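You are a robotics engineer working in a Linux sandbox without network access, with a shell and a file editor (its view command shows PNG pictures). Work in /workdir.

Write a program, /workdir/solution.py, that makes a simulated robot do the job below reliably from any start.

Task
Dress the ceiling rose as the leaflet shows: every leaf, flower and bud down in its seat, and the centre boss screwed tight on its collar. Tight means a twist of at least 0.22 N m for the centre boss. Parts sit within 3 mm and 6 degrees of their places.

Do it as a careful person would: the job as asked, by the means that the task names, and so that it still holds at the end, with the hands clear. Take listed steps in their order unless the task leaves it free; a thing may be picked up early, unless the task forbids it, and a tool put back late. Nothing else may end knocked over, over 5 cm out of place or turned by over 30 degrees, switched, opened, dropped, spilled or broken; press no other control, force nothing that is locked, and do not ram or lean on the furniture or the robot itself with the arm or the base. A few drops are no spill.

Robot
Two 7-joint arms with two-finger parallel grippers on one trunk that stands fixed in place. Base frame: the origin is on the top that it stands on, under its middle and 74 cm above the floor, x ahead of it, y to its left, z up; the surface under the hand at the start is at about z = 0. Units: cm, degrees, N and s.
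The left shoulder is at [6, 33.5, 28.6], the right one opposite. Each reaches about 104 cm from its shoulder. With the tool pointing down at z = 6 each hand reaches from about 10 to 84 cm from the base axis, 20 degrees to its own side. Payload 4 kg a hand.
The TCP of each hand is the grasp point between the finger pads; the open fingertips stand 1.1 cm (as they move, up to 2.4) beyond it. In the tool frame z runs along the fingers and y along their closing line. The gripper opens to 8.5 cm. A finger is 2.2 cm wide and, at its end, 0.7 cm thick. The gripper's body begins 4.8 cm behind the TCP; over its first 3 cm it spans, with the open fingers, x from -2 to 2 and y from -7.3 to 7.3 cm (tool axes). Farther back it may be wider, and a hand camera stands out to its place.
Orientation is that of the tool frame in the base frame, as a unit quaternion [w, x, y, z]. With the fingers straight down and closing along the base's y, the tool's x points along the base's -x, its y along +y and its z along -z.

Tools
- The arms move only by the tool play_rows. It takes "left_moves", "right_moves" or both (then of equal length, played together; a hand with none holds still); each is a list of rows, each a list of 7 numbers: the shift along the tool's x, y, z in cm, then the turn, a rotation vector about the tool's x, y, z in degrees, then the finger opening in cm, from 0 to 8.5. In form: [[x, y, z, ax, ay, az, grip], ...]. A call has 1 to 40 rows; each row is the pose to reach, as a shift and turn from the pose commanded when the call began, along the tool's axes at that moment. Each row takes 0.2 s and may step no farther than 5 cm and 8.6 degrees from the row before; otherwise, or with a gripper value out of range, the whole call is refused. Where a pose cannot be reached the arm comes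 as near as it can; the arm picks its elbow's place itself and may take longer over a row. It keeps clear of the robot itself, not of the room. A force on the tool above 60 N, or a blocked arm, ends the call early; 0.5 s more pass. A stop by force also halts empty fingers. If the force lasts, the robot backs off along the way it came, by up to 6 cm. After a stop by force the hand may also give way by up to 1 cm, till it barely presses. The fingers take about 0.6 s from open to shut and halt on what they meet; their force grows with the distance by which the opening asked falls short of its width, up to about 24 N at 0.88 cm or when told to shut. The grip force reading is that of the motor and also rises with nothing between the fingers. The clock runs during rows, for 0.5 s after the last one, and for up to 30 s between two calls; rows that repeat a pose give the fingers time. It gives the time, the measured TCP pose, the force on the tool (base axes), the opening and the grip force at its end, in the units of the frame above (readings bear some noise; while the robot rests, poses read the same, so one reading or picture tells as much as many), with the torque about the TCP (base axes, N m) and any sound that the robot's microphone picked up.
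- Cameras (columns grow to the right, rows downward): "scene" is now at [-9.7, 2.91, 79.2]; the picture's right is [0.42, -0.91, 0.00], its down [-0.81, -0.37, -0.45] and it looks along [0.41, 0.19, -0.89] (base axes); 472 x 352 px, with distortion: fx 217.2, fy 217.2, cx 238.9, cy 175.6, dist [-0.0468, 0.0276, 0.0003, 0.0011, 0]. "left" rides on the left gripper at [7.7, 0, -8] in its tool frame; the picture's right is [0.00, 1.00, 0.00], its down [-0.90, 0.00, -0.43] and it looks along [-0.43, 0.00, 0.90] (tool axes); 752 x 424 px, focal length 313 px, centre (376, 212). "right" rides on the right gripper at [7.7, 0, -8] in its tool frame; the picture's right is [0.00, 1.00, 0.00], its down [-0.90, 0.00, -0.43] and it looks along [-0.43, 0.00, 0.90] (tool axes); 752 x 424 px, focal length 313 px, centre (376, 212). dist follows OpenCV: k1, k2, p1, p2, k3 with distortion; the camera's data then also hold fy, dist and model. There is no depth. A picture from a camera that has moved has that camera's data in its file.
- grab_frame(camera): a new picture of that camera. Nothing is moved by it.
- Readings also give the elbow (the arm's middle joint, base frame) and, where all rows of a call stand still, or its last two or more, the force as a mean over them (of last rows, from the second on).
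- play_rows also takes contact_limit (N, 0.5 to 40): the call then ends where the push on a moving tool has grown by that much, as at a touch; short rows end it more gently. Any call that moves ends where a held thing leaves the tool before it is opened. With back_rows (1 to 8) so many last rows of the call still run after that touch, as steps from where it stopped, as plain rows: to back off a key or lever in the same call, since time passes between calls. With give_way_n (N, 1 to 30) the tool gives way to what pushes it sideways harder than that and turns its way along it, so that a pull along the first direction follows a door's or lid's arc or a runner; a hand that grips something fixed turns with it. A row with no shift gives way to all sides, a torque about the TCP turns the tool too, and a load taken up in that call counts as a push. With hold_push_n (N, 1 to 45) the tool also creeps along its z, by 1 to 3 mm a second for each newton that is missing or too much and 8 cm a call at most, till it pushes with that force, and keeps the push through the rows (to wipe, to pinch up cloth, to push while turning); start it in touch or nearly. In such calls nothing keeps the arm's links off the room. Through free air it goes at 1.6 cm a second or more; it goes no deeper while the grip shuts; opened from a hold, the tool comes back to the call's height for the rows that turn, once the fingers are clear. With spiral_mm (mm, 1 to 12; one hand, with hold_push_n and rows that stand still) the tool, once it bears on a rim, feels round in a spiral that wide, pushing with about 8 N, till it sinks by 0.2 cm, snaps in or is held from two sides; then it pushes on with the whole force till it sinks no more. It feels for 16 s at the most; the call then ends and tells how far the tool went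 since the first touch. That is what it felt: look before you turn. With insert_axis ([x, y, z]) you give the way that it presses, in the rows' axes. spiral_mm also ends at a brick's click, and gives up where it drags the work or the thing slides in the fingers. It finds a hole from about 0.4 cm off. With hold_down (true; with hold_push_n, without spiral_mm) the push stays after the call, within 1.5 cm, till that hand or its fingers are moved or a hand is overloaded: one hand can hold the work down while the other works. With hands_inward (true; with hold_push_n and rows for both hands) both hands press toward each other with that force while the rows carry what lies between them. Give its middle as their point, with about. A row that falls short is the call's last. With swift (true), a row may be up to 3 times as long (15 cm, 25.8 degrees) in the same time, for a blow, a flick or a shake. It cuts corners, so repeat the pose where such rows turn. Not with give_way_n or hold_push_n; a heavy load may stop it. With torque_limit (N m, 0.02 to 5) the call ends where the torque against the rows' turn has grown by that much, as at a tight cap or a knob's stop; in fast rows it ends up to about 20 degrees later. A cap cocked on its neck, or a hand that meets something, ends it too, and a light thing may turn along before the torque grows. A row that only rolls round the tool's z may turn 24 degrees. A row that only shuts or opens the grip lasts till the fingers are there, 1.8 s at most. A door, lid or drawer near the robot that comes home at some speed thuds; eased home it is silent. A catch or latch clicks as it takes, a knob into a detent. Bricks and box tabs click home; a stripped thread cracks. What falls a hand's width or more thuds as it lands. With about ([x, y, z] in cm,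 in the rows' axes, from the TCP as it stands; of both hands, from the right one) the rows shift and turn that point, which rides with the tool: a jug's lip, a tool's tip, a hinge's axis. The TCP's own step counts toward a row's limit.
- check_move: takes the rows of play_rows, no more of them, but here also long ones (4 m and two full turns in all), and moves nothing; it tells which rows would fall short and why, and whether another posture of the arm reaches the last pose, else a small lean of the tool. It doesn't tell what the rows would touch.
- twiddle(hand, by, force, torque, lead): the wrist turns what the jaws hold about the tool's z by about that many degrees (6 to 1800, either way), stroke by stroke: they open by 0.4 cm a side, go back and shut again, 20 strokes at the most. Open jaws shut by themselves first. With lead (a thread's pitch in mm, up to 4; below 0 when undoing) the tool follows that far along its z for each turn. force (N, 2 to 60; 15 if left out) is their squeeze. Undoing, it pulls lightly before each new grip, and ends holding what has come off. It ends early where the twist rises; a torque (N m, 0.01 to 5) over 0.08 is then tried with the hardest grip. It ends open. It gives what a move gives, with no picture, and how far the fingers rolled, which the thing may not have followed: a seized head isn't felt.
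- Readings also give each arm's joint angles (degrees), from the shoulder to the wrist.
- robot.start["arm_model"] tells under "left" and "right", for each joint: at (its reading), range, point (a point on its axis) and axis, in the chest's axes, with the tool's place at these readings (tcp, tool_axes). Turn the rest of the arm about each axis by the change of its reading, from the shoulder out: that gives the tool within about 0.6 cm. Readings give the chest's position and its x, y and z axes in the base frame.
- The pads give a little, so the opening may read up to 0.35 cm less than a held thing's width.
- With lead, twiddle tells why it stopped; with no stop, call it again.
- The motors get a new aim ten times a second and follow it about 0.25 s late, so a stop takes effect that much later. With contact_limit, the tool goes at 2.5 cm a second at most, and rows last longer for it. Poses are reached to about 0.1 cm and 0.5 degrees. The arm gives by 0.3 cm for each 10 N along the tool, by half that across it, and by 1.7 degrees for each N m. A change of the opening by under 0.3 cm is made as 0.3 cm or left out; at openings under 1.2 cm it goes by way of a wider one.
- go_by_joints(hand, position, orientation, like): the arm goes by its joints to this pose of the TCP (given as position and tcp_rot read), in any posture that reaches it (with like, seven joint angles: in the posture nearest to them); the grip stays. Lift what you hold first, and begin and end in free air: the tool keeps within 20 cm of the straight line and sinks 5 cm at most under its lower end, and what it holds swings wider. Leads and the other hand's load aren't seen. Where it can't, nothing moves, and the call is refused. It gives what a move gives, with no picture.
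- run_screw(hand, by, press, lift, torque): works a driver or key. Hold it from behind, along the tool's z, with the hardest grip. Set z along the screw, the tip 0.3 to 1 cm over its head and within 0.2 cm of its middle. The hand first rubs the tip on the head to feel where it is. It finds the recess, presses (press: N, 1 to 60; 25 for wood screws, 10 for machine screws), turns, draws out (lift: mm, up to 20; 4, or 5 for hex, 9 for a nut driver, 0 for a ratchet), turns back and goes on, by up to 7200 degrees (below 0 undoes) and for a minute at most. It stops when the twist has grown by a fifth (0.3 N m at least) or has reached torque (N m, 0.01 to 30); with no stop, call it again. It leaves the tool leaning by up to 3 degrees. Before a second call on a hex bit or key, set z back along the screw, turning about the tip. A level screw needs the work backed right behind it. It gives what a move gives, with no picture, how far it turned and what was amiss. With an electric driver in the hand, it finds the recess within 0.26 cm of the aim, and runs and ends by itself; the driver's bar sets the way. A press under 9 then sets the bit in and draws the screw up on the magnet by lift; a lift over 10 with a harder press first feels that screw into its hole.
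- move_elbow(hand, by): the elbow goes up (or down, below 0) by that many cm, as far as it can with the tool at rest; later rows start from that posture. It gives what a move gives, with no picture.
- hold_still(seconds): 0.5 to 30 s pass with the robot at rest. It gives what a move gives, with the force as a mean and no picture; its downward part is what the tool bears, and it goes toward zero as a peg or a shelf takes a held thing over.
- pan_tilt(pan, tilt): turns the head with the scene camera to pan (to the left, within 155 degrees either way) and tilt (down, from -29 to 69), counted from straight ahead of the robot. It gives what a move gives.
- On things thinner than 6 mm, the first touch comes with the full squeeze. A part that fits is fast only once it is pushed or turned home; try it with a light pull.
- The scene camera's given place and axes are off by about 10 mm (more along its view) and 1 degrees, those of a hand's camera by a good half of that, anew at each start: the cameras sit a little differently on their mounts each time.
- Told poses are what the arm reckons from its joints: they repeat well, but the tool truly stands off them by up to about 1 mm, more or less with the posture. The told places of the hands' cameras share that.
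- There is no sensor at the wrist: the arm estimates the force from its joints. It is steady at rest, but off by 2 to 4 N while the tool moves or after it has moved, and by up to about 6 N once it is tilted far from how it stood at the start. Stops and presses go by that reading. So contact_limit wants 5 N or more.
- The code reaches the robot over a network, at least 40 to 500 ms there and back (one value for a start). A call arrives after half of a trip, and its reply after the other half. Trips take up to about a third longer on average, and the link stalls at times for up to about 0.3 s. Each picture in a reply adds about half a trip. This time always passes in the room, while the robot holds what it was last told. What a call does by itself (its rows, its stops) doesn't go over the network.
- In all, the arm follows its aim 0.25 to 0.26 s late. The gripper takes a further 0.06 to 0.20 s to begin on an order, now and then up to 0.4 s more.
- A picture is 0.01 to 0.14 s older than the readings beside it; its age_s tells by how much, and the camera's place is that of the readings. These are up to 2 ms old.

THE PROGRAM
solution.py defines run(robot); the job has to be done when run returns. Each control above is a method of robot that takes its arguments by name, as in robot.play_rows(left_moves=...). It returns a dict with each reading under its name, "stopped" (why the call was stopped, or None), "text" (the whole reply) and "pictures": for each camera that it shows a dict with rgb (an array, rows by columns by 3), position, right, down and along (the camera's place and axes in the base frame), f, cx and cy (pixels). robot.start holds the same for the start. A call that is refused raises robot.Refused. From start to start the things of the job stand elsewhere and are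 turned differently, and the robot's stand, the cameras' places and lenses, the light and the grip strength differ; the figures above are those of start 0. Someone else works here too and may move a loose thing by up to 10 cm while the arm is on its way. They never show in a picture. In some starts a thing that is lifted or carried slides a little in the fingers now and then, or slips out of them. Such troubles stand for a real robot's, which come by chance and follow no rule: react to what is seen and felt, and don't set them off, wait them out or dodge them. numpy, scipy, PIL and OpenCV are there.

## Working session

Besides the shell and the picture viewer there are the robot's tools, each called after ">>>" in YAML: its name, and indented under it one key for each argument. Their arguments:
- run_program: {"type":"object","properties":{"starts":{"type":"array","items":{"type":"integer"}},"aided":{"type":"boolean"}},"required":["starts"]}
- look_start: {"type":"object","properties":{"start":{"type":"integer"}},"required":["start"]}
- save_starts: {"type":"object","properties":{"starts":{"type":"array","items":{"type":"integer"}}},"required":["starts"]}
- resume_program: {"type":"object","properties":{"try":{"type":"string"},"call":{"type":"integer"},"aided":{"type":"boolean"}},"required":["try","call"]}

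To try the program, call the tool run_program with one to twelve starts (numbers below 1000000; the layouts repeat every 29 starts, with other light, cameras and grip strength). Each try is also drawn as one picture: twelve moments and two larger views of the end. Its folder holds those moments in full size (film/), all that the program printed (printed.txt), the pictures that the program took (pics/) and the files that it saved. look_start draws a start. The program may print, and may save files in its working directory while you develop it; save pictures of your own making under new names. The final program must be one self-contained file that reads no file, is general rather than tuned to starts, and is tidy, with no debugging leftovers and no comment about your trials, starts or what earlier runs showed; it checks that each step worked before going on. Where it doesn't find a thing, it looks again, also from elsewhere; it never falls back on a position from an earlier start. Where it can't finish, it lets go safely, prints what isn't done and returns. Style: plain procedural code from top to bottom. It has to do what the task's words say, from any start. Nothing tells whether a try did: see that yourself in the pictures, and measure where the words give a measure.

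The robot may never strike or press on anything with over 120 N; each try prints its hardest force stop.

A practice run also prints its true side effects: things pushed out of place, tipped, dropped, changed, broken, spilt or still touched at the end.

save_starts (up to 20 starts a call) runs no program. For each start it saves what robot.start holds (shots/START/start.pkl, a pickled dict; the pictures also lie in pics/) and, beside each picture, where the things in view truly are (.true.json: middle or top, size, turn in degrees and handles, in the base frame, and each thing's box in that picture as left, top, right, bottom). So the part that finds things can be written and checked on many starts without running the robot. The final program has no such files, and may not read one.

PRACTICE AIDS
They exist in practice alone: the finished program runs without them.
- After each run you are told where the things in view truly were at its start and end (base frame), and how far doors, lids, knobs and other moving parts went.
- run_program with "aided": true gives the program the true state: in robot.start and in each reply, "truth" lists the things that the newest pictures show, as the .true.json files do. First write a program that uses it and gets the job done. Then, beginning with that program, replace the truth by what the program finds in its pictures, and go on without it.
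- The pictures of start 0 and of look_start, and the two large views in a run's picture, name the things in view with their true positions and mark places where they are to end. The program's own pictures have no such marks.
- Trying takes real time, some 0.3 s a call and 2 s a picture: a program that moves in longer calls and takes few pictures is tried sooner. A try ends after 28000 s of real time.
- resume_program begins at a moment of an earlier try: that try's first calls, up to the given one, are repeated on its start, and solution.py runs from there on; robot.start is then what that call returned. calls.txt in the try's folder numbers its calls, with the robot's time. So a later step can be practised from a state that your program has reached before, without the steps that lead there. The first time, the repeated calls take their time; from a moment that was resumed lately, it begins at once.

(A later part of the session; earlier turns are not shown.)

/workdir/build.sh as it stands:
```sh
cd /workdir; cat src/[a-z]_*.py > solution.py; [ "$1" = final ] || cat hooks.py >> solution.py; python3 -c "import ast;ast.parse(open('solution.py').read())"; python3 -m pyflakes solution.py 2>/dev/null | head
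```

```bash
cd /workdir; cat src/e_world.py src/f_plan.py
```

```text
# ---------------------------------------------------------------- looking round

def obstacles(job, hand, without=None):
    """Posts (x, y, radius, top) on everything that this arm has to keep clear of."""
    parts = [part for part in job.loose + list(job.seated.values()) if part is not without]
    rose = [rose_posts(job.rose[hand])] if hand in job.rose else []
    return np.concatenate([robot_posts(hand), job.wall, job.fixtures, *rose, *map(part_posts, parts)])


def grab(job, hand):
    picture = job.robot.grab_frame(camera=hand)["pictures"][hand]
    return make_shot(picture, job.mount[hand], balls_at(tool_pose(job, hand), finger_balls(opening(job, hand))))


def locate_rose(job):
    """The rose's middle, roughly, from the head's camera."""
    for pan, tilt in ((0, 62), (35, 60), (-35, 60), (0, 45), (70, 55), (-70, 55)):
        call(job, "pan_tilt", pan=pan, tilt=tilt)
        shot = make_shot(job.robot.grab_frame(camera="scene")["pictures"]["scene"], np.eye(4), [])
        middle = find_disc(shot, (35, 0), 55)
        if middle is not None:
            call(job, "pan_tilt", pan=0, tilt=62)
            return middle
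    raise Unfinished("the rose was not found")


def calibrate(job, hand, middle):
    """Find the rose exactly and learn how this hand's camera sits, by circling over the rose."""
    use(job, hand)
    outward = bearing(middle - SHOULDER[hand][:2])
    shots, marks = [], []
    for spin, side, z in ((0, 0, HIGH), (0, 0, 18), (70, 0, 14), (150, 0, 14), (75, 4, 10), (0, 0, 14),
                          (-70, 0, 14), (-150, 0, 14), (-75, 4, 10)):
        goal = shift(*middle, z) @ tool_down(outward + 180 + spin) @ shift(-side)
        if not travel(job, hand, goal):
            continue
        shot = grab(job, hand)
        disc = find_disc(shot, middle, 8)
        if disc is None:
            continue
        if not shots:
            middle = disc
        rose, seen = fit_rose(shot, find_rims(shot, disc), (1, 1, 1.5, 2, 2, 3), (1.0, 0.5, 0.25, 0.1, 0.1))
        shots.append(shot)
        marks.append(seen)
    if len(shots) < 3:
        raise Unfinished(f"the {hand} hand's camera could not be brought over the rose")
    job.mount[hand], job.rose[hand] = fit_mount(shots, marks, flat(rose, 0))


def survey(job, hand, targets):
    """Pictures from high up until each target on the table has been seen twice, as far as it can be."""
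    use(job, hand)
    set_grip(job, hand, OPEN)
    posts, middle = obstacles(job, hand), job.rose[hand][:2, 3]
    tall = posts[posts[:, 3] > 8]
    views = []
    for x, y, yaw in job.random.uniform((-30, -48, -180), (12, 48, 180), (400, 3)):
        pose = shift(middle[0] + x, middle[1] + y, HIGH) @ tool_down(yaw, -8)
        joints = posture(hand, pose)
        if joints is not None and clearance(arm_balls(hand, pose, joints, hand_balls(OPEN)), posts) > 4:
            views.append((pose, joints, sees(job, pose, targets, tall)))
    wanted, shots = np.full(len(targets), 1.0), []
    while views:
        now = joint_angles(job, hand)
        gains = [wanted[seen].sum() * (1 - np.abs(joints - now).max() / 600) for _, joints, seen in views]
        if max(gains) < max(7, 0.01 * len(targets)):
            break
        pose, _, seen = views.pop(int(np.argmax(gains)))
        if travel(job, hand, pose):
            shots.append(grab(job, hand))
            wanted[seen] = np.where(wanted[seen] == 1, 0.25, 0)
    return shots


def sees(job, tool, targets, tall):
    """Which targets the camera shows well, beyond the fingers and the tall things, from this pose of the tool."""
    camera = tool @ job.camera
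    local, sight = apply(np.linalg.inv(camera), targets), camera[:3, 3] - targets
    seen = (np.abs(local[:, 0]) < 1.05 * local[:, 2]) & (np.abs(local[:, 1] + 0.22 * local[:, 2]) < 0.36 * local[:, 2])
    seen &= np.hypot(sight[:, 0], sight[:, 1]) < 0.9 * sight[:, 2]
    for share in (0.1, 0.25, 0.4, 0.55, 0.7):
        seen[seen] = np.maximum(*spacing(level(targets + share * sight, 1)[seen], tall)).min(1, initial=1) > 0
    return seen


def table_targets(job, hand):
    """Spots on this hand's side of the table where parts may lie."""
    spots = floor_grid((0, 0), 57, 3, 0).reshape(-1, 3)
    spots = spots[(spots[:, 0] > -36) & (spots[:, 0] < 31)] + job.rose[hand][:3, 3]
    return spots[spots[:, 1] * np.sign(SHOULDER[hand][1]) > -6]


def shows(job, shot, place):
    """Whether the picture shows this place on the open table, with room round it and nothing tall in the way."""
    x, y, _ = between(job.rose["left"], place)[:3, 3]
    if not (-41 < x < 36 and abs(y) < 62) or max(abs(x), abs(y)) < PLATE_HALF:
        return False
    spot = place[:3, 3] + [0, 0, 1]
    sight = spot + np.outer(np.linspace(0, 0.7, 20), shot.pose[:3, 3] - spot)
    standing = np.r_[job.fixtures, STAND]
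    return (apart(shot.pose, place) < 1.3 * shot.pose[2, 3] and clearance(level(sight, 0), standing) > 0
            and in_view(shot, project(shot, spot + level(ring(0.8, 6), 0))).all())


def empty_seats(job):
    """The seats that are still to be filled, in the leaflet's order."""
    return [(kind, number) for kind in ORDER for number in range(len(seat_poses(kind))) if (kind, number) not in job.seated]


def missing(job):
    """The kinds of part of which fewer are known to lie about than there are empty seats."""
    wanted, known = [kind for kind, _ in empty_seats(job)], [part.kind for part in job.loose]
    return [kind for kind in ORDER if known.count(kind) < wanted.count(kind)]


def forget(job, part):
    job.loose = [other for other in job.loose if other is not part]


def update_parts(job, shots, fitted=None):
    """Bring the list of parts on the table in line with these pictures, but for one that has just been fitted."""
    def on_table(shot, place):
        return shows(job, shot, place)
    known = []
    for part in job.loose:
        views = [shot for shot in shots if part is not fitted and on_table(shot, part.place)
                 and contrast(shot, part.place, part.points)[1] > 0.9]
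        again = new_part(part.kind, part.place, part.turns)
        if views:
            fit_part(views, again, (0.7, 0.4, 0.2))
        if not views or again.score > 0.4:
            known.append(again if again.score > 0.8 else part)
    job.loose = find_parts(shots, on_table, known)
    job.loose = find_strays(shots, on_table, job.loose, missing(job), 0)


def look_about(job, hand, place):
    """Look at the table round this place from higher up, after a part has turned out not to be there."""
    update_parts(job, survey(job, hand, floor_grid(place[:2, 3], 12, 3, 0).reshape(-1, 3)))


def look_all_over(job):
    return [shot for hand in HANDS for shot in survey(job, hand, table_targets(job, hand))]


def look_round(job):
    """Learn where the leaflet, the decor and the loose parts are."""
    shots = look_all_over(job)
    grid = floor_grid(job.rose["left"][:2, 3], 64, 0.5, 0)
    white = least_white(shots, grid)
    leaflet = find_leaflet(white, grid)
    if leaflet is None:
        raise Unfinished("the leaflet was not found")
    white[np.abs(grid[..., 0] - job.rose["left"][0, 3]) > 42] = 0
    job.fixtures = np.r_[leaflet_posts(leaflet), decor_posts(white, grid)]
    update_parts(job, shots)


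def rose_in(job, hand, shot):
    """The rose as this picture shows it, which takes out the arm's own small errors at this posture."""
    rose, marks = fit_rose(shot, job.rose[hand], (0.3, 0.3, 0.3, 0.5, 0.5, 0.5), (0.5, 0.25, 0.1, 0.1))
    return rose if len(marks[0]) > 25 else job.rose[hand]


def seat_miss(shot, rose, seat):
    """How far the picture shows the part to be from its place in this seat; NaN if the seat is out of view."""
    place = rose @ seat_poses(seat[0])[seat[1]]
    part = new_part(seat[0], place)
    if contrast(shot, place, part.points)[1] < 0.9:
        return np.nan
    fit_part([shot], part, (0.5, 0.25, 0.15))
    askew = abs(between(place, part.place)[1, 0]) * LEAF_LENGTH / 2
    return apart(place, part.place) + askew if part.score > 0.6 else np.inf


def look_at_rose(job):
    """Check which seats are filled, and find the parts that lie on the rose out of any seat."""
    hand = hand_at_work(job)
    shots = survey(job, hand, apply(job.rose[hand], level(ring(12, 60), FLOOR)))
    views = [(shot, rose_in(job, hand, shot)) for shot in shots]
    for seat in [*job.seated, *empty_seats(job)]:
        if seat[0] != "boss" and (seat[0] != "collar" or ("boss", 0) not in job.seated):
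            miss = np.fmin.reduce([np.nan] + [seat_miss(shot, rose, seat) for shot, rose in views])
            if miss < 0.27:
                job.seated[seat] = new_part(seat[0], job.rose[hand] @ seat_poses(seat[0])[seat[1]])
            elif miss > 0.45:
                job.seated.pop(seat, None)
    for shot, rose in views:
        disc = np.zeros_like(shot.free)
        cv2.fillConvexPoly(disc, project(shot, apply(rose, level(ring(ROSE_RADIUS - 0.2, 60), FLOOR))).astype(np.int32), 1)
        for part in job.seated.values():
            hull = outline(shot, rose @ between(job.rose[hand], part.place), part.points)
            cv2.fillConvexPoly(disc, (hull[2] + 2 * hull[1]).round().astype(np.int32), 0)
        shot.free &= disc
    job.loose = [part for part in job.loose if not on_rose(part)]
    job.loose = find_strays(shots, lambda shot, place: True, job.loose, missing(job), FLOOR + 0.2)


def begin(robot):
    start = robot.start
    job = SimpleNamespace(robot=robot, reading=start, grip=dict.fromkeys(HANDS, OPEN), parked=set(), rose={},
                          mount=dict.fromkeys(HANDS, np.eye(4)), wall=np.zeros((0, 4)), fixtures=np.zeros((0, 4)),
                          loose=[], seated={}, held=None, failed=[], random=np.random.default_rng(0))
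    job.camera = between(tool_pose(job, "left"), make_shot(start["pictures"]["left"], np.eye(4), []).told)
    return job


# ---------------------------------------------------------------- choosing a grasp

def pinch(width, x, z, gap, spin, pitch):
    """A hold: the pads on the spot (x, 0, z) of a part's place, the fingertips' lower corner at the height gap."""
    slope = np.radians(pitch)
    aside = 0.7 * np.clip(pitch / 40, -1, 1) if z < 1.2 else 0
    depth = (z - gap - (1.1 - abs(aside)) * abs(np.sin(slope))) / np.cos(slope)
    tool = shift(x, 0, z) @ tool_down(spin, pitch) @ shift(-aside, 0, depth - fingertip(width))
    return SimpleNamespace(tool=tool, width=width, pitch=pitch)


def seating_holds(kind):
    pitches = (0,) if kind == "boss" else (0, -8, 8, -16, 16)
    return [pinch(WIDTH[kind], *PINCH[kind], spin, pitch) for pitch in pitches for spin in ((0, 180) if kind == "leaf" else (0,))]


def across(part):
    """The width of a toppled part along the y of its place."""
    return LEAF_LENGTH if part.kind == "leaf" else WIDTH[part.kind]


def tipping_holds(part):
    """Holds on a toppled part that still clear the table once it has been given a quarter turn back."""
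    size = np.array([HEIGHT[part.kind], WIDTH[part.kind]])[::1 if part.turns == 1 else -1]
    holds = []
    for pitch in (32, 26, 38):
        corner = 0.25 + 1.1 * np.array([np.cos(np.radians(pitch)), np.sin(np.radians(pitch))])
        x, z = np.maximum(corner, size / 2 - 0.85)
        tool = shift(x - size[0] / 2, 0, z) @ tool_down(180, pitch) @ shift(z=-fingertip(across(part)))
        holds.append(SimpleNamespace(tool=tool, width=across(part), pitch=pitch))
    return holds


def fetching_holds(part):
    """Every hold that will do to move the part to another place on the table."""
    x, z, _ = PINCH[part.kind]
    if part.turns:
        x, _, z = apply(part.rest, (0, 0, z))
        ways = [(across(part), x, z, max(0.3, z - 1.35), spin) for spin in (0, 180)]
    elif part.kind == "leaf":
        ways = [(WIDTH["leaf"], x, z, 0.3, spin) for spin in (0, 180, 14, -14, 166, -166)]
        ways += [(LEAF_ASKEW, 0.3, z, 0.3, spin) for spin in (35, -35, 145, -145)]
        ways += [(LEAF_LENGTH, 0, z, 0.3, spin) for spin in (90, -90)]
    else:
        ways = [(WIDTH[part.kind], x, z, z - 0.55, 0)]
    return [pinch(*way, pitch) for pitch in (0, -10, 10, -20, 20, -30, 30, -38, 38, -46, 45, -55) for way in ways]


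def spins_of(part):
    """The turns about the vertical that leave the part as it is."""
    return range(0, 360, 15) if is_round(part) else [0]


def ease(job, hand, tool, balls, posts):
    """How well the arm gets to this pose from above: below 0 not at all, at best 3."""
    above = shift(z=4.5) @ tool
    if not (in_reach(hand, tool) and in_reach(hand, above)):
        return -1
    postures = posture(hand, tool), posture(hand, above)
    if any(joints is None for joints in postures) or np.ptp(postures, axis=0).max() > 45:
        return -1
    if any(who == hand and apart(pose, tool) < 2 and np.linalg.norm(six_of(between(pose, tool))[3:]) < 20 for who, pose in job.failed):
        return -1
    arm = arm_balls(hand, tool, postures[0], balls)
    small, large = arm[arm[:, 3] <= 1], arm[arm[:, 3] > 1]
    near = posts[np.hypot(*(posts[:, :2] - tool[:2, 3]).T) - posts[:, 2] < 12]
    room = min(clearance(small, near[near[:, 3] > (small[:, 2] - small[:, 3]).min() - 0.1]), clearance(large, posts) - 0.4,
               (large[:, 2] - large[:, 3]).min() - 0.4)
    span = np.linalg.norm(wrist_from_shoulder(hand, tool))
    margins = np.minimum([room - 0.1, min(joint_room(np.array(postures)) / 6, (72.6 - span) / 2.5)], 2)
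    return margins.min() + margins.sum() / 4 if margins.min() > 0 else -1


def easiest(job, hand, place, spins, hold, spare, posts):
    """The ease and the best turn of this place, for the hold with the fingers open by so much to spare."""
    balls = np.r_[hand_balls(min(OPEN, hold.width + spare)), finger_balls(hold.width)]
    best = -1, None
    for turned in (place @ turn(z=spin) for spin in spins):
        score = ease(job, hand, turned @ hold.tool, balls, posts)
        if score > 0:
            score += 0.3 - np.abs(posture(hand, turned @ hold.tool) - joint_angles(job, hand)).max() / 1200
            best = max(best, (score, turned), key=lambda option: option[0])
    return best


def best_pick(job, hand, part, hold, posts):
    score, place = easiest(job, hand, part.place, spins_of(part), hold, 1.3, posts)
    return SimpleNamespace(score=score, hand=hand, part=part, place=place, hold=hold, turns=part.turns, seat=None)


def ways_to_seat(job, kind, numbers):
    """For each hand and hold, the easiest of these seats to put a part in; the best ways first."""
    ways, spins = [], spins_of(new_part(kind, np.eye(4)))
    for hand in HANDS:
        posts = obstacles(job, hand)
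        for hold in seating_holds(kind):
            options = [(*easiest(job, hand, job.rose[hand] @ seat_poses(kind)[number], spins, hold, 0.8, posts), number)
                       for number in numbers]
            score, goal, number = max(options, key=lambda option: option[0])
            if score > 0:
                ways.append(SimpleNamespace(score=score, hand=hand, hold=hold, goal=goal, seat=(kind, number)))
    return sorted(ways, key=lambda way: abs(way.hold.pitch) / 12 - way.score)


def plan_direct(job, parts, ways):
    """The easiest move that takes one of these parts straight to a seat, or None."""
    best = None
    for part in parts:
        posts = {hand: obstacles(job, hand, part) for hand in HANDS}
        for way in [] if part.turns else ways:
            extra = 0.6 * (way.hand not in job.parked) - abs(way.hold.pitch) / 12
            if best is not None and min(way.score, 1.6) + 0.2 * (way.score + 3.3) + extra < best.score + 0.1:
                continue
            plan = best_pick(job, way.hand, part, way.hold, posts[way.hand])
            if plan.score > 0:
                plan.score = min(way.score, plan.score, 1.6) + 0.2 * (way.score + plan.score) + extra
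                plan.goal, plan.seat = way.goal, way.seat
                best = plan if best is None or plan.score > best.score else best
    return best


def free_spots(job, part):
    """Places on the table to set the part down at, the roomiest and nearest first."""
    posts = np.r_[obstacles(job, "left", part), obstacles(job, "right", part)]
    middle = job.rose["left"][:3, 3]
    spots = floor_grid(middle, 48, 4, 0).reshape(-1, 3)
    spots = spots[np.abs(spots[:, 0] - middle[0]) < 25]
    room = (spacing(level(spots, 0), posts)[0] - 0.4 * posts[:, 3].clip(0, 15)).min(1)
    distance = np.linalg.norm(spots - part.place[:3, 3], axis=1) + np.linalg.norm(spots - middle, axis=1)
    return [shift(*spots[index]) for index in np.argsort(distance / 25 - np.minimum(room, 6)) if room[index] > 3.3]


def put_downs(job, hand, part, place, turns, hold, posts):
    """The ways to set the part down in this hold, spot by spot, those first that turn the joints least."""
    tool = resting(part.kind, turns) @ between(part.rest, hold.tool)
    balls, picked = hand_balls(min(OPEN, hold.width + 1.3)), posture(hand, place @ hold.tool)
    for spot in free_spots(job, part):
        goals = [(goal, posture(hand, goal @ tool)) for goal in (spot @ turn(z=spin) for spin in range(0, 360, 30))]
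        swings = [(np.abs((joints - picked) * [1, 1, 1, 1, 1.5, 1, 0.3]).max(), goal) for goal, joints in goals if joints is not None]
        for swing, goal in sorted(swings, key=lambda option: option[0]):
            if ease(job, hand, goal @ tool, balls, posts) > 1.2:
                yield new_part(part.kind, goal, turns)


def plan_by_table(job, part, holds, turns, good):
    """A move that leaves the part elsewhere on the table, resting as asked, where good(part) holds; or None."""
    posts = {hand: obstacles(job, hand, part) for hand in HANDS}
    picks = [best_pick(job, hand, part, hold, posts[hand]) for hand in HANDS for hold in holds]
    picks = sorted((pick for pick in picks if pick.score > 0), key=lambda pick: abs(pick.hold.pitch) / 30 - pick.score)
    judged = []
    for plan in picks[:3] + picks[3::4][:3]:
        for there in put_downs(job, plan.hand, part, plan.place, turns, plan.hold, posts[plan.hand]):
            key = (*there.place[:2, 3].round(), is_round(there) or round(bearing(there.place[:, 0])))
            if key not in judged and good(there, posts):
                plan.goal, plan.turns = there.place, turns
                return plan
            judged.append(key)
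    return None


def plan_next(job, kind, numbers):
    """The next move for this kind of part: to a seat if that can be done, else to a better place on the table."""
    def handy(part, posts):
        hold = (tipping_holds(part) if part.turns else seating_holds(part.kind))[0]
        return any(best_pick(job, hand, part, hold, posts[hand]).score > 2 for hand in HANDS)

    def ready(part, posts):
        if part.turns:
            return handy(part, posts)
        return any(best_pick(job, way.hand, part, way.hold, posts[way.hand]).score > 1.2 for way in ways[:4])
    for part in filter(on_rose, job.loose):
        plan = plan_by_table(job, part, fetching_holds(part), part.turns, handy)
        if plan is not None:
            return plan
    parts, ways = [part for part in job.loose if part.kind == kind and not on_rose(part)], ways_to_seat(job, kind, numbers)
    plan = plan_direct(job, parts, ways)
    if plan is not None and plan.score > 0.6:
        return plan
    for part in parts if ways else []:
        holds = tipping_holds(part) if part.turns else fetching_holds(part)
        by_table = plan_by_table(job, part, holds, max(0, part.turns - 1), ready)
        if by_table is not None and (plan is None or by_table.score > 1.5):
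            return by_table
    for part in parts if ways else []:
        plan = plan or plan_by_table(job, part, fetching_holds(part), part.turns, handy)
    return plan
```

```bash
cd /workdir; cat src/g_work.py src/h_run.py; cat hooks.py; cat exp.sh e5.py lg.py
```

```text
# ---------------------------------------------------------------- picking up and putting down

def look_from(job, hand, tool):
    """A pose over this one from which the camera looks as nearly straight down on the spot as the room allows."""
    back = 4.5 * max(0, 1 - (180 - lean(tool)) / 30)
    posts, there = obstacles(job, hand), posture(hand, tool)
    for pose in (shift(z=3.2) @ tool @ shift(-back, 0, -3.5), shift(z=7) @ tool):
        joints = posture(hand, pose)
        if joints is not None and there is not None and np.abs(joints - there).max() < 45:
            if clearance(arm_balls(hand, pose, joints, hand_balls(opening(job, hand))), posts) > 1.5:
                return pose
    return shift(z=4.5) @ tool


def rise(job, hand, by):
    return slide(job, hand, shift(z=by) @ tool_pose(job, hand), pace=1.5)


def still_there(shot, part):
    again = SimpleNamespace(**vars(part))
    fit_part([shot], again, (0.7, 0.4, 0.2))
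    return again.score > 0.4 and apart(again.place, part.place) < 0.5


def search_near(job, hand, place, kind):
    """Look for a part of this kind that was last known to be about this place."""
    look_about(job, hand, place)
    if kind in missing(job):
        look_at_rose(job)


def take_aim(job, plan):
    """Look at the part closely. Gives it and the place to grip it by, or None if the plan no longer suits it."""
    hand, hold = plan.hand, plan.hold
    if not travel(job, hand, look_from(job, hand, plan.place @ hold.tool)):
        job.failed.append((hand, plan.place @ hold.tool))
        return None
    shot = grab(job, hand)
    part = recognise([shot], plan.part)
    forget(job, plan.part)
    if part.score < 0.5 or apart(part.place, plan.place) > 1.5:
        search_near(job, hand, plan.place, part.kind)
        return None
    job.loose.append(part)
    update_parts(job, [shot], part)
    if part.turns != plan.part.turns or not (is_round(part) or between(plan.place, part.place)[0, 0] > 0.8):
        return None
    place = shift(*part.place[:3, 3]) @ turn(z=bearing(plan.place[:, 0])) if is_round(part) else part.place
    _, place = easiest(job, hand, place, (0, -6, 6, -12, 12) if is_round(part) else [0], hold, 1.3, obstacles(job, hand, part))
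    if place is None:
        job.failed.append((hand, plan.place @ hold.tool))
        return None
    return part, place


def pick_up(job, plan):
    """Grip the part and lift it. True if it is in the fingers."""
    hand, hold = plan.hand, plan.hold
    use(job, hand)
    set_grip(job, hand, hold.width + 1.3)
    aim = take_aim(job, plan)
    if aim is None:
        return False
    part, place = aim
    tool = place @ hold.tool
    if not home_in(job, hand, shift(z=4) @ tool):
        job.failed.append((hand, tool))
        return False
    forget(job, part)
    if not still_there(grab(job, hand), part):
        search_near(job, hand, place, part.kind)
        return False
    arrived = slide(job, hand, tool, pace=0.6, contact_limit=9)
    in_tool = between(tool_pose(job, hand), place)
    if arrived:
        set_grip(job, hand, 0)
    if not arrived or abs(opening(job, hand) - hold.width) > 0.18 * hold.width:
        job.failed.append((hand, tool))
        set_grip(job, hand, hold.width + 1.3)
        rise(job, hand, 5)
        search_near(job, hand, place, part.kind)
        return False
    in_tool[1, 3] = np.linalg.inv(hold.tool)[1, 3]
    pose, later = in_tool @ part.rest, new_part(part.kind, place, plan.turns)
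    job.held = SimpleNamespace(hand=hand, width=hold.width, pose=pose, balls=balls_at(pose @ np.linalg.inv(later.rest), part_balls(later)))
    rise(job, hand, 4.2)
    return True


def let_go(job, spare):
    hand, width = job.held.hand, opening(job, job.held.hand)
    job.held = None
    set_grip(job, hand, width + spare)
    rise(job, hand, 4.5)


def lower(job, tool, beyond):
    """Lower the held part till it touches, to so far under this pose at most. Gives how high over the pose it stays."""
    hand = job.held.hand
    slide(job, hand, shift(z=-beyond) @ tool, pace=0.1, contact_limit=5)
    return tool_pose(job, hand)[2, 3] - tool[2, 3]


def put_on_table(job, part):
    """Set the held part down so that it is this part. True if it has been let go there."""
    hand = job.held.hand
    tool = part.place @ part.rest @ np.linalg.inv(job.held.pose)
    if not (travel(job, hand, shift(z=4.2) @ tool) and slide(job, hand, shift(z=1.2) @ tool, contact_limit=9)
            and lower(job, tool, 0.8) < 1):
        job.failed.append((hand, tool))
        return False
    let_go(job, 1.3)
    job.loose.append(part)
    return True


def feel_into_seat(job, tool):
    """Lower the held part to this pose; if it stays high, feel round for the seat. True if it went in."""
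    hand = job.held.hand
    if lower(job, tool, 0.4) < 0.12:
        return True
    play(job, hand, np.zeros((3, 6)), hold_push_n=6, spiral_mm=5, insert_axis=(-tool[2, :3]).tolist())
    return tool_pose(job, hand)[2, 3] < tool[2, 3] + (0.7 if stopped_by(job, "two sides") else 0.35)


def catch_thread(job, tool):
    """Press the boss on the stud and turn it, round about this pose, till a light pull no longer lifts it."""
    hand = job.held.hand
    for nudge in [(0, 0), *ring(0.13, 6)[[0, 3, 1, 4, 2, 5]], *ring(0.27, 9)]:
        target = shift(*nudge) @ tool
        if not home_in(job, hand, shift(z=1.4) @ target):
            return False
        lower(job, target, 0)
        play(job, hand, [(0, 0, 0, 0, 0, angle) for angle in (0, 0, 10, 20, 30, 40, 50, 50)], hold_push_n=6)
        pressed = tool_pose(job, hand)
        slide(job, hand, shift(z=0.7) @ pressed, pace=0.1, contact_limit=8)
        if tool_pose(job, hand)[2, 3] < pressed[2, 3] + 0.3:
            slide(job, hand, shift(z=-0.3) @ pressed, pace=0.1, contact_limit=5)
            return True
    return False


def screw_tight(job):
    """Turn the boss down till the twist rises, and try that twist once more. If it jams early, take it off again."""
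    hand, turned, stops = job.held.hand, 0, 0
    for _ in range(6):
        call(job, "twiddle", hand=hand, by=200 if stops else 1500, force=15, torque=TWIST, lead=0.5 if stops else PITCH)
        turned += job.reading["fingers rolled"]
        stops = stops + 1 if stopped_by(job, "torque") else 0
        if stops == 2:
            break
    if stops == 2 and turned > 900:
        return True
    for _ in range(4):
        call(job, "twiddle", hand=hand, by=-1800, force=30, lead=-PITCH)
        if opening(job, hand) < job.held.width + 0.2:
            return False
    let_go(job, 0.3)
    raise Unfinished("the boss went neither tight nor off again")


def true_hold(job, shot):
    """A leaf may turn between the pads: take its direction from the picture."""
    pose = tool_pose(job, job.held.hand) @ job.held.pose
    leaf = new_part("leaf", pose)
    fit_part([shot], leaf, (0.4, 0.25, 0.15))
    askew, pads = bearing(between(pose, leaf.place)[:, 0]), PINCH["leaf"][0]
    if leaf.misfit < 0.07 and abs(askew) > 1.2:
        job.held.pose = job.held.pose @ shift(pads) @ turn(z=askew) @ shift(-pads)


def put_in_seat(job, plan):
    """Put the held part in its seat, let go of it and look at it. False if it is still held."""
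    hand, kind = plan.hand, plan.seat[0]
    above = shift(z={"collar": 2.6, "boss": 1.4}.get(kind, 0.85))
    tool = plan.goal @ np.linalg.inv(job.held.pose)
    if not (travel(job, hand, shift(z=0.5) @ above @ tool) and home_in(job, hand, shift(z=0.5) @ above @ tool)):
        job.failed.append((hand, tool))
        return False
    shot = grab(job, hand)
    if kind == "leaf":
        true_hold(job, shot)
    goal = flat(rose_in(job, hand, shot) @ between(job.rose[hand], plan.goal), plan.goal[2, 3])
    tool = goal @ np.linalg.inv(job.held.pose)
    if not home_in(job, hand, above @ tool):
        job.failed.append((hand, tool))
        return False
    if not (catch_thread(job, tool) and screw_tight(job) if kind == "boss" else feel_into_seat(job, tool)):
        return False
    let_go(job, 0.8)
    job.seated[plan.seat] = new_part(kind, plan.goal)
    if kind != "boss":
        travel(job, hand, look_from(job, hand, tool))
        shot = grab(job, hand)
        if not seat_miss(shot, rose_in(job, hand, shot), plan.seat) < 0.27:
            rise(job, hand, 2)
            del job.seated[plan.seat]
            look_at_rose(job)
    return True


def put_back(job, plan):
    """Set the held part down on a free spot of the table, resting as it did before."""
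    rise(job, plan.hand, 2)
    ways = put_downs(job, plan.hand, plan.part, plan.place, plan.part.turns, plan.hold, obstacles(job, plan.hand))
    if not any(put_on_table(job, there) for _, there in zip(range(12), ways)):
        raise Unfinished(f"no place was found to set a {plan.part.kind} down")


def make_move(job, plan):
    try:
        if not pick_up(job, plan):
            return
        if not (put_in_seat(job, plan) if plan.seat else put_on_table(job, new_part(plan.part.kind, plan.goal, plan.turns))):
            put_back(job, plan)
    except Dropped:
        job.held = None
        place = tool_pose(job, plan.hand)
        rise(job, plan.hand, 6)
        search_near(job, plan.hand, place, plan.part.kind)


# ---------------------------------------------------------------- the job

def get_ready(job):
    for hand in HANDS:
        rise(job, hand, HIGH + 3 - tool_pose(job, hand)[2, 3])
    for hand in HANDS:
        park(job, hand)
    middle = locate_rose(job)
    job.wall = wall_posts(middle)
    for hand in HANDS:
        calibrate(job, hand, middle)
    look_round(job)


def dress(job):
    """Fill the seats in the leaflet's order, till a look at the whole rose shows none empty."""
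    searches = 0
    for _ in range(90):
        if not empty_seats(job):
            look_at_rose(job)
        if not empty_seats(job):
            return
        kind = empty_seats(job)[0][0]
        plan = plan_next(job, kind, [number for other, number in empty_seats(job) if other == kind])
        if plan is not None:
            make_move(job, plan)
        elif searches < 4:
            searches += 1
            job.failed = []
            update_parts(job, look_all_over(job))
            look_at_rose(job)
        else:
            break
    raise Unfinished(f"a {kind} could not be brought to its seat")


def stand_clear(job):
    """Set down what is still held, on whatever is under it, and take both hands away."""
    held, job.held = job.held, None
    if held is not None:
        pose = tool_pose(job, held.hand)
        slide(job, held.hand, shift(z=-pose[2, 3]) @ pose, pace=0.3, contact_limit=6)
        set_grip(job, held.hand, held.width + 1.3)
        rise(job, held.hand, 6)
    for hand in HANDS:
        if hand not in job.parked and not travel(job, hand, park_pose(hand)):
            print(f"The {hand} arm could not be taken to the side.")


def run(robot):
    job = begin(robot)
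    try:
        get_ready(job)
        dress(job)
    except (Unfinished, robot.Refused) as reason:
        print(f"Not finished: {reason}. Still empty:", ", ".join(f"{kind} {number + 1}" for kind, number in empty_seats(job)))
    stand_clear(job)


import pickle as _pk, time as _tm
np.set_printoptions(precision=2, suppress=True, linewidth=220)
_print = print
def print(*a):
    with open('log.txt', 'a') as f: _print(*a, file=f)
    if str(a[0]).startswith(('END', 'Not')): _print(*a)
class _Spy:
    def __init__(s, r): s.r = r; s.start = r.start; s.Refused = r.Refused; s.last = r.start; s.n = 0; s.calls = 0; s.truth = None; s.tag=''
    def trace(s, name, k, r):
        h = k.get('hand') or ('left' if 'left_moves' in k else 'right')
        want = f"{np.round(k['position'], 1)} {np.round(k['like'])}" if name == 'go_by_joints' else ''
        got = f"{r[h + '_position']} {r[h + '_joint angles']} w{r[h + '_width']} F{r[h + '_ft_force']} {(r['stopped'] or '')[:60]}" if r else 'REFUSED'
        with open('trace.txt', 'a') as f: _print(s.calls, name[:5], h, want, '->', got, file=f)
    def __getattr__(s, name):
        def f(**k):
            s.calls += 1
            try: r = getattr(s.r, name)(**k)
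            except s.Refused as e:
                s.calls -= 1; print('   REFUSED', s.calls, name, str(e)[:150]); s.trace(name, k, None); raise
            if name != 'grab_frame': s.trace(name, k, r)
            if 'truth' in r: s.truth = r['truth']
            if name == 'grab_frame':
                c = k['camera']; p = dict(r['pictures'][c]); p['rgb'] = cv2.imencode('.png', np.ascontiguousarray(p['rgb']))[1].tobytes(); J = _J[0]
                import sys
                _pk.dump({'pic': p, 'hand': c, 'truth': r.get('truth'), 'call': s.calls, 'mount': J.mount.get(c), 'rose': J.rose.get(c), 'why': sys._getframe(2).f_code.co_name, 'wall': J.wall, 'held': J.held, 'plan': getattr(J, 'plan', None),
                          'loose': J.loose, 'seated': J.seated, 'fixtures': J.fixtures,
                          'last': {a: b for a, b in s.last.items() if a not in ('pictures', 'truth', 'text', 'arm_model')}}, open(f'p{s.n:03d}.pkl', 'wb')); s.n += 1
            elif 'left_position' in r:
                s.last = r
                odd = {a: b for a, b in r.items() if not a.startswith(('left_', 'right_', 'chest', 'head', 't', 'pictures', 'stopped')) and 'allow' not in a and 'so far' not in a}
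                if (r['stopped'] and 'as much as was asked' not in r['stopped'] and 'two sides' not in r['stopped']) or odd: print('   NOTE', s.calls, name, r['stopped'], str(odd)[:200])
            return r
        return f
_J = []
_begin = begin
def begin(robot):
    _J.append(_begin(robot)); return _J[-1]
def _wrap(name, before=None, after=None):
    old = globals()[name]
    def f(*a, **k):
        if before: before(*a, **k)
        r = old(*a, **k)
        if after: after(r, *a, **k)
        return r
    globals()[name] = f
def _true(xy):
    T = _J[0].robot.truth
    if not T: return ''
    if min(np.hypot(t['centre'][0] - xy[0], t['centre'][1] - xy[1]) for t in T) > 2: return ''
    t = min(T, key=lambda t: np.hypot(t['centre'][0] - xy[0], t['centre'][1] - xy[1]))
    return f"true {t['name'][8:]} d{np.array(t['centre'][:2]) - xy[:2]} z{t['foot_top_z'][0]} tilt{t['tilt']}"
def _mv(job, p):
    job.plan = p
    _pk.dump({k: v for k, v in vars(job).items() if k not in ('robot', 'reading')}, open(f'job{job.robot.calls:04d}.pkl', 'wb'))
    print(f"MOVE c{job.robot.calls} p{job.robot.n} t{job.reading['t']:.0f} {p.part.kind}{p.part.turns or ''}{'>%d' % p.turns if p.part.turns else ''} {p.hand} {p.place[:2,3].round(1)} pitch{p.hold.pitch} w{p.hold.width} -> {p.seat[1] if p.seat else p.goal[:2,3].round()} s{p.score:.1f}")
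_wrap('make_move', _mv)
_wrap('pick_up', None, lambda r, job, p: r or print('   PICK FAILED', job.robot.calls, opening(job, p.hand)))
_wrap('lower', None, lambda r, job, *a: print(f"   sink {r:.2f} w{opening(job, job.held.hand)}"))
_wrap('look_about', lambda job, h, p: print('   LOOK ABOUT', job.robot.calls, job.robot.n, p[:3, 3]), lambda r, job, *a: print('   loose', len(job.loose), 'seated', len(job.seated)))
_wrap('look_round', None, lambda r, job: print('ROUND', job.robot.calls, ' '.join(f"{k}{sum(p.kind == k for p in job.loose)}" for k in ORDER)))
_wrap('travel', None, lambda r, job, h, g: r or print('   TRAVEL FAILED', job.robot.calls, h, g[:3, 3]))
_wrap('find_way', None, lambda r, job, h, g, **k: r is None or len(r) == 1 or print('   via', len(r) - 1))
_wrap('rose_in', None, lambda r, job, h, s: setattr(job, 'dr', r) or (r is job.rose[h] and print('   NO LOCAL ROSE')))
_LF = []
_wrap('fit_part', None, lambda r, shots, part, re: _LF.__setitem__(slice(None), [part]))
def _sits(r, shot, rose, seat):
    import sys
    if sys._getframe(2).f_code.co_name == 'put_in_seat': print(f"   sits {r < .27} {r:.2f} {_LF[0].score:.2f} {_true((rose @ seat_poses(seat[0])[seat[1]])[:3,3])}")
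_wrap('seat_miss', None, _sits)
_wrap('look_at_rose', None, lambda r, job: print('   AT ROSE', job.robot.calls, job.robot.n, 'seated', len(job.seated), 'strays', [(p.kind, p.turns, p.place[:2, 3].round(1), round(p.score, 2)) for p in job.loose if on_rose(p)], 'missing', missing(job)))
_wrap('feel_into_seat', None, lambda r, job, t: print(f"   felt {r} {tool_pose(job, job.held.hand)[2, 3] - t[2, 3]:.2f}"))
_wrap('catch_thread', None, lambda r, job, t: print(f"   caught {r} {tool_pose(job, job.held.hand)[2, 3] - t[2, 3]:.2f}"))
_wrap('recognise', None, lambda r, shots, p: None if r.turns == p.turns and r.score > .8 and (is_round(r) or between(p.place, r.place)[0, 0] > .8) else print(f"   seen {r.kind} {p.turns}>{r.turns} {r.place[:2, 3].round(1)} {r.score:.2f} {r.misfit:.3f} {_true(r.place[:3, 3])}"))
_run = run
def run(robot):
    _J.clear(); _t = _tm.process_time(); spy = _Spy(robot)
    try:
        if 'experiment' in globals(): experiment(spy)
        else: _run(spy)
    finally: print('END', spy.calls, spy.n, spy.last['t'], 'seated', len(_J[0].seated), 'cpu', round(_tm.process_time() - _t))
def restore(spy, blob):
    import base64
    job = SimpleNamespace(**_pk.loads(base64.b64decode(blob))); job.robot = spy; _J.append(job)
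    job.reading = spy.hold_still(seconds=0.5)
    return job
# usage: sh exp.sh run_folder/jobNNNN.pkl experiment.py
cd /workdir; sh build.sh; [ -n "$1" ] && echo "BLOB = '$(base64 -w0 runs/$1)'" >> solution.py; cat $2 >> solution.py
def experiment(spy):
    job = restore(spy, BLOB); rng = np.random.default_rng(1); out = []
    for h in HANDS:
        use(job, h); sg = np.sign(SHOULDER[h][1]); set_grip(job, h, 4.7)
        for home, things in ((shift(24, 12 * sg, 14) @ tool_down(180 - 45 * sg), ('mast', 'own', 'other')), (shift(-14, 15 * sg, 14) @ tool_down(180 - 135 * sg), ('mast', 'own'))):
            if not travel(job, h, home): continue
            T0 = tool_pose(job, h); q0 = joint_angles(job, h); n = 0
            for _ in range(40000):
                what = things[n % len(things)]
                c = {'mast': (rng.uniform(-10, 6), 0), 'own': SHOULDER[h][:2], 'other': -SHOULDER[h][:2] * [-1, 1]}[what]
                a = rng.uniform(0, 6.283); d = np.array([np.cos(a), np.sin(a)]); z = rng.choice([2, 2, 6, 10])
                R = tool_down(rng.uniform(-180, 180), rng.uniform(-45, 45))
                P = [shift(*(c + d * r), z) @ R for r in np.arange(19, 1, -.5)]
                C = []; posts = robot_posts(h)
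                for T in P:
                    q = posture(h, T)
                    if q is None or abs(q[0] - q0[0]) > 50 or abs(q[6] - q0[6]) > 130 or abs(q[4] - q0[4]) > 70: break
                    C.append(clearance(balls_at(T, hand_balls(4.7)), posts))
                    if clearance(arm_balls(h, T, q, hand_balls(4.7))[-8:], posts) < 1.5 or C[-1] < -4: break
                if len(C) < 8 or C[0] < 3 or C[-1] > -3: continue
                P = P[:len(C)]
                rows = [[*map(float, six_of(between(T0, T))), 4.7] for T in P]
                r = spy.r.check_move(**{h + '_moves': rows})
                out.append((h, what, P, C, r['text'], {k: v for k, v in r.items() if k not in ('text', 'pictures')})); n += 1
                if n >= 36: break
    _pk.dump(out, open('probe.pkl', 'wb'))
import sys,glob,re
for f in sorted(g for a in sys.argv[1:] for g in glob.glob('/workdir/runs/'+a+'*/log.txt')):
    print('=====',f.split('/')[-2],end=' '); blocks=re.split(r'\n(?=MOVE|END|ROUND|Not|FINAL|   AT ROSE)',open(f).read()); n=0; sp=0; tb=0
    for b in blocks:
        L=[l for l in b.strip().split('\n') if not l.startswith(('   via','left [','right [','   NO LOCAL')) and "None {'stops so far" not in l]
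        if not L: continue
        if L[0].startswith('MOVE') and all(l.startswith(('   sink','   sits True','   felt True','   caught True')) or 'twiddle' in l for l in L[1:]) and not re.search('tilt[1-9]',b) and len(L)>1:
            sk=[float(l.split()[1]) for l in L if l.startswith('   sink')]
            if 'boss' in L[0] and 'twiddle' in b: print('  boss',sk,re.findall(r"rolled': ([\d.]+)",b)); continue
            if 'sits True' in b: n+=1; sp+=sk[0]>=0.12; continue
        if L[0].startswith('MOVE') and len(L)==2 and L[1].startswith('   sink') and float(L[1].split()[1])<0.4: tb+=1; continue
        if L[0].startswith('ROUND') and 'collar1 boss1 bud6 leaf6 flower6' in L[0] and len(L)==1: continue
        if L[0].startswith('AT ROSE') and 'seated 20' in L[0] or L[0].startswith('END'): continue
        out=[]
        for l in L:
            l=l.strip().replace('; the commanded pose is now the measured one {}','').replace('the twist at the wrist rose to the torque asked for','TQ')
            if l.startswith('sink') and out and out[-1].startswith('sink'): out[-1]+=' '+l.split()[1]
            else: out.append(' '.join(l.split()[:2]) if l.startswith('sink') else l[:170])
        print(' | '.join(out)[:800])
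    print('clean moves',n,'spirals',sp,'by table',tb)
```

```bash
cd /workdir; sh build.sh; df -h /workdir | tail -1
```

```text
/dev/vda        252G  6.3G   75G   8% /
```

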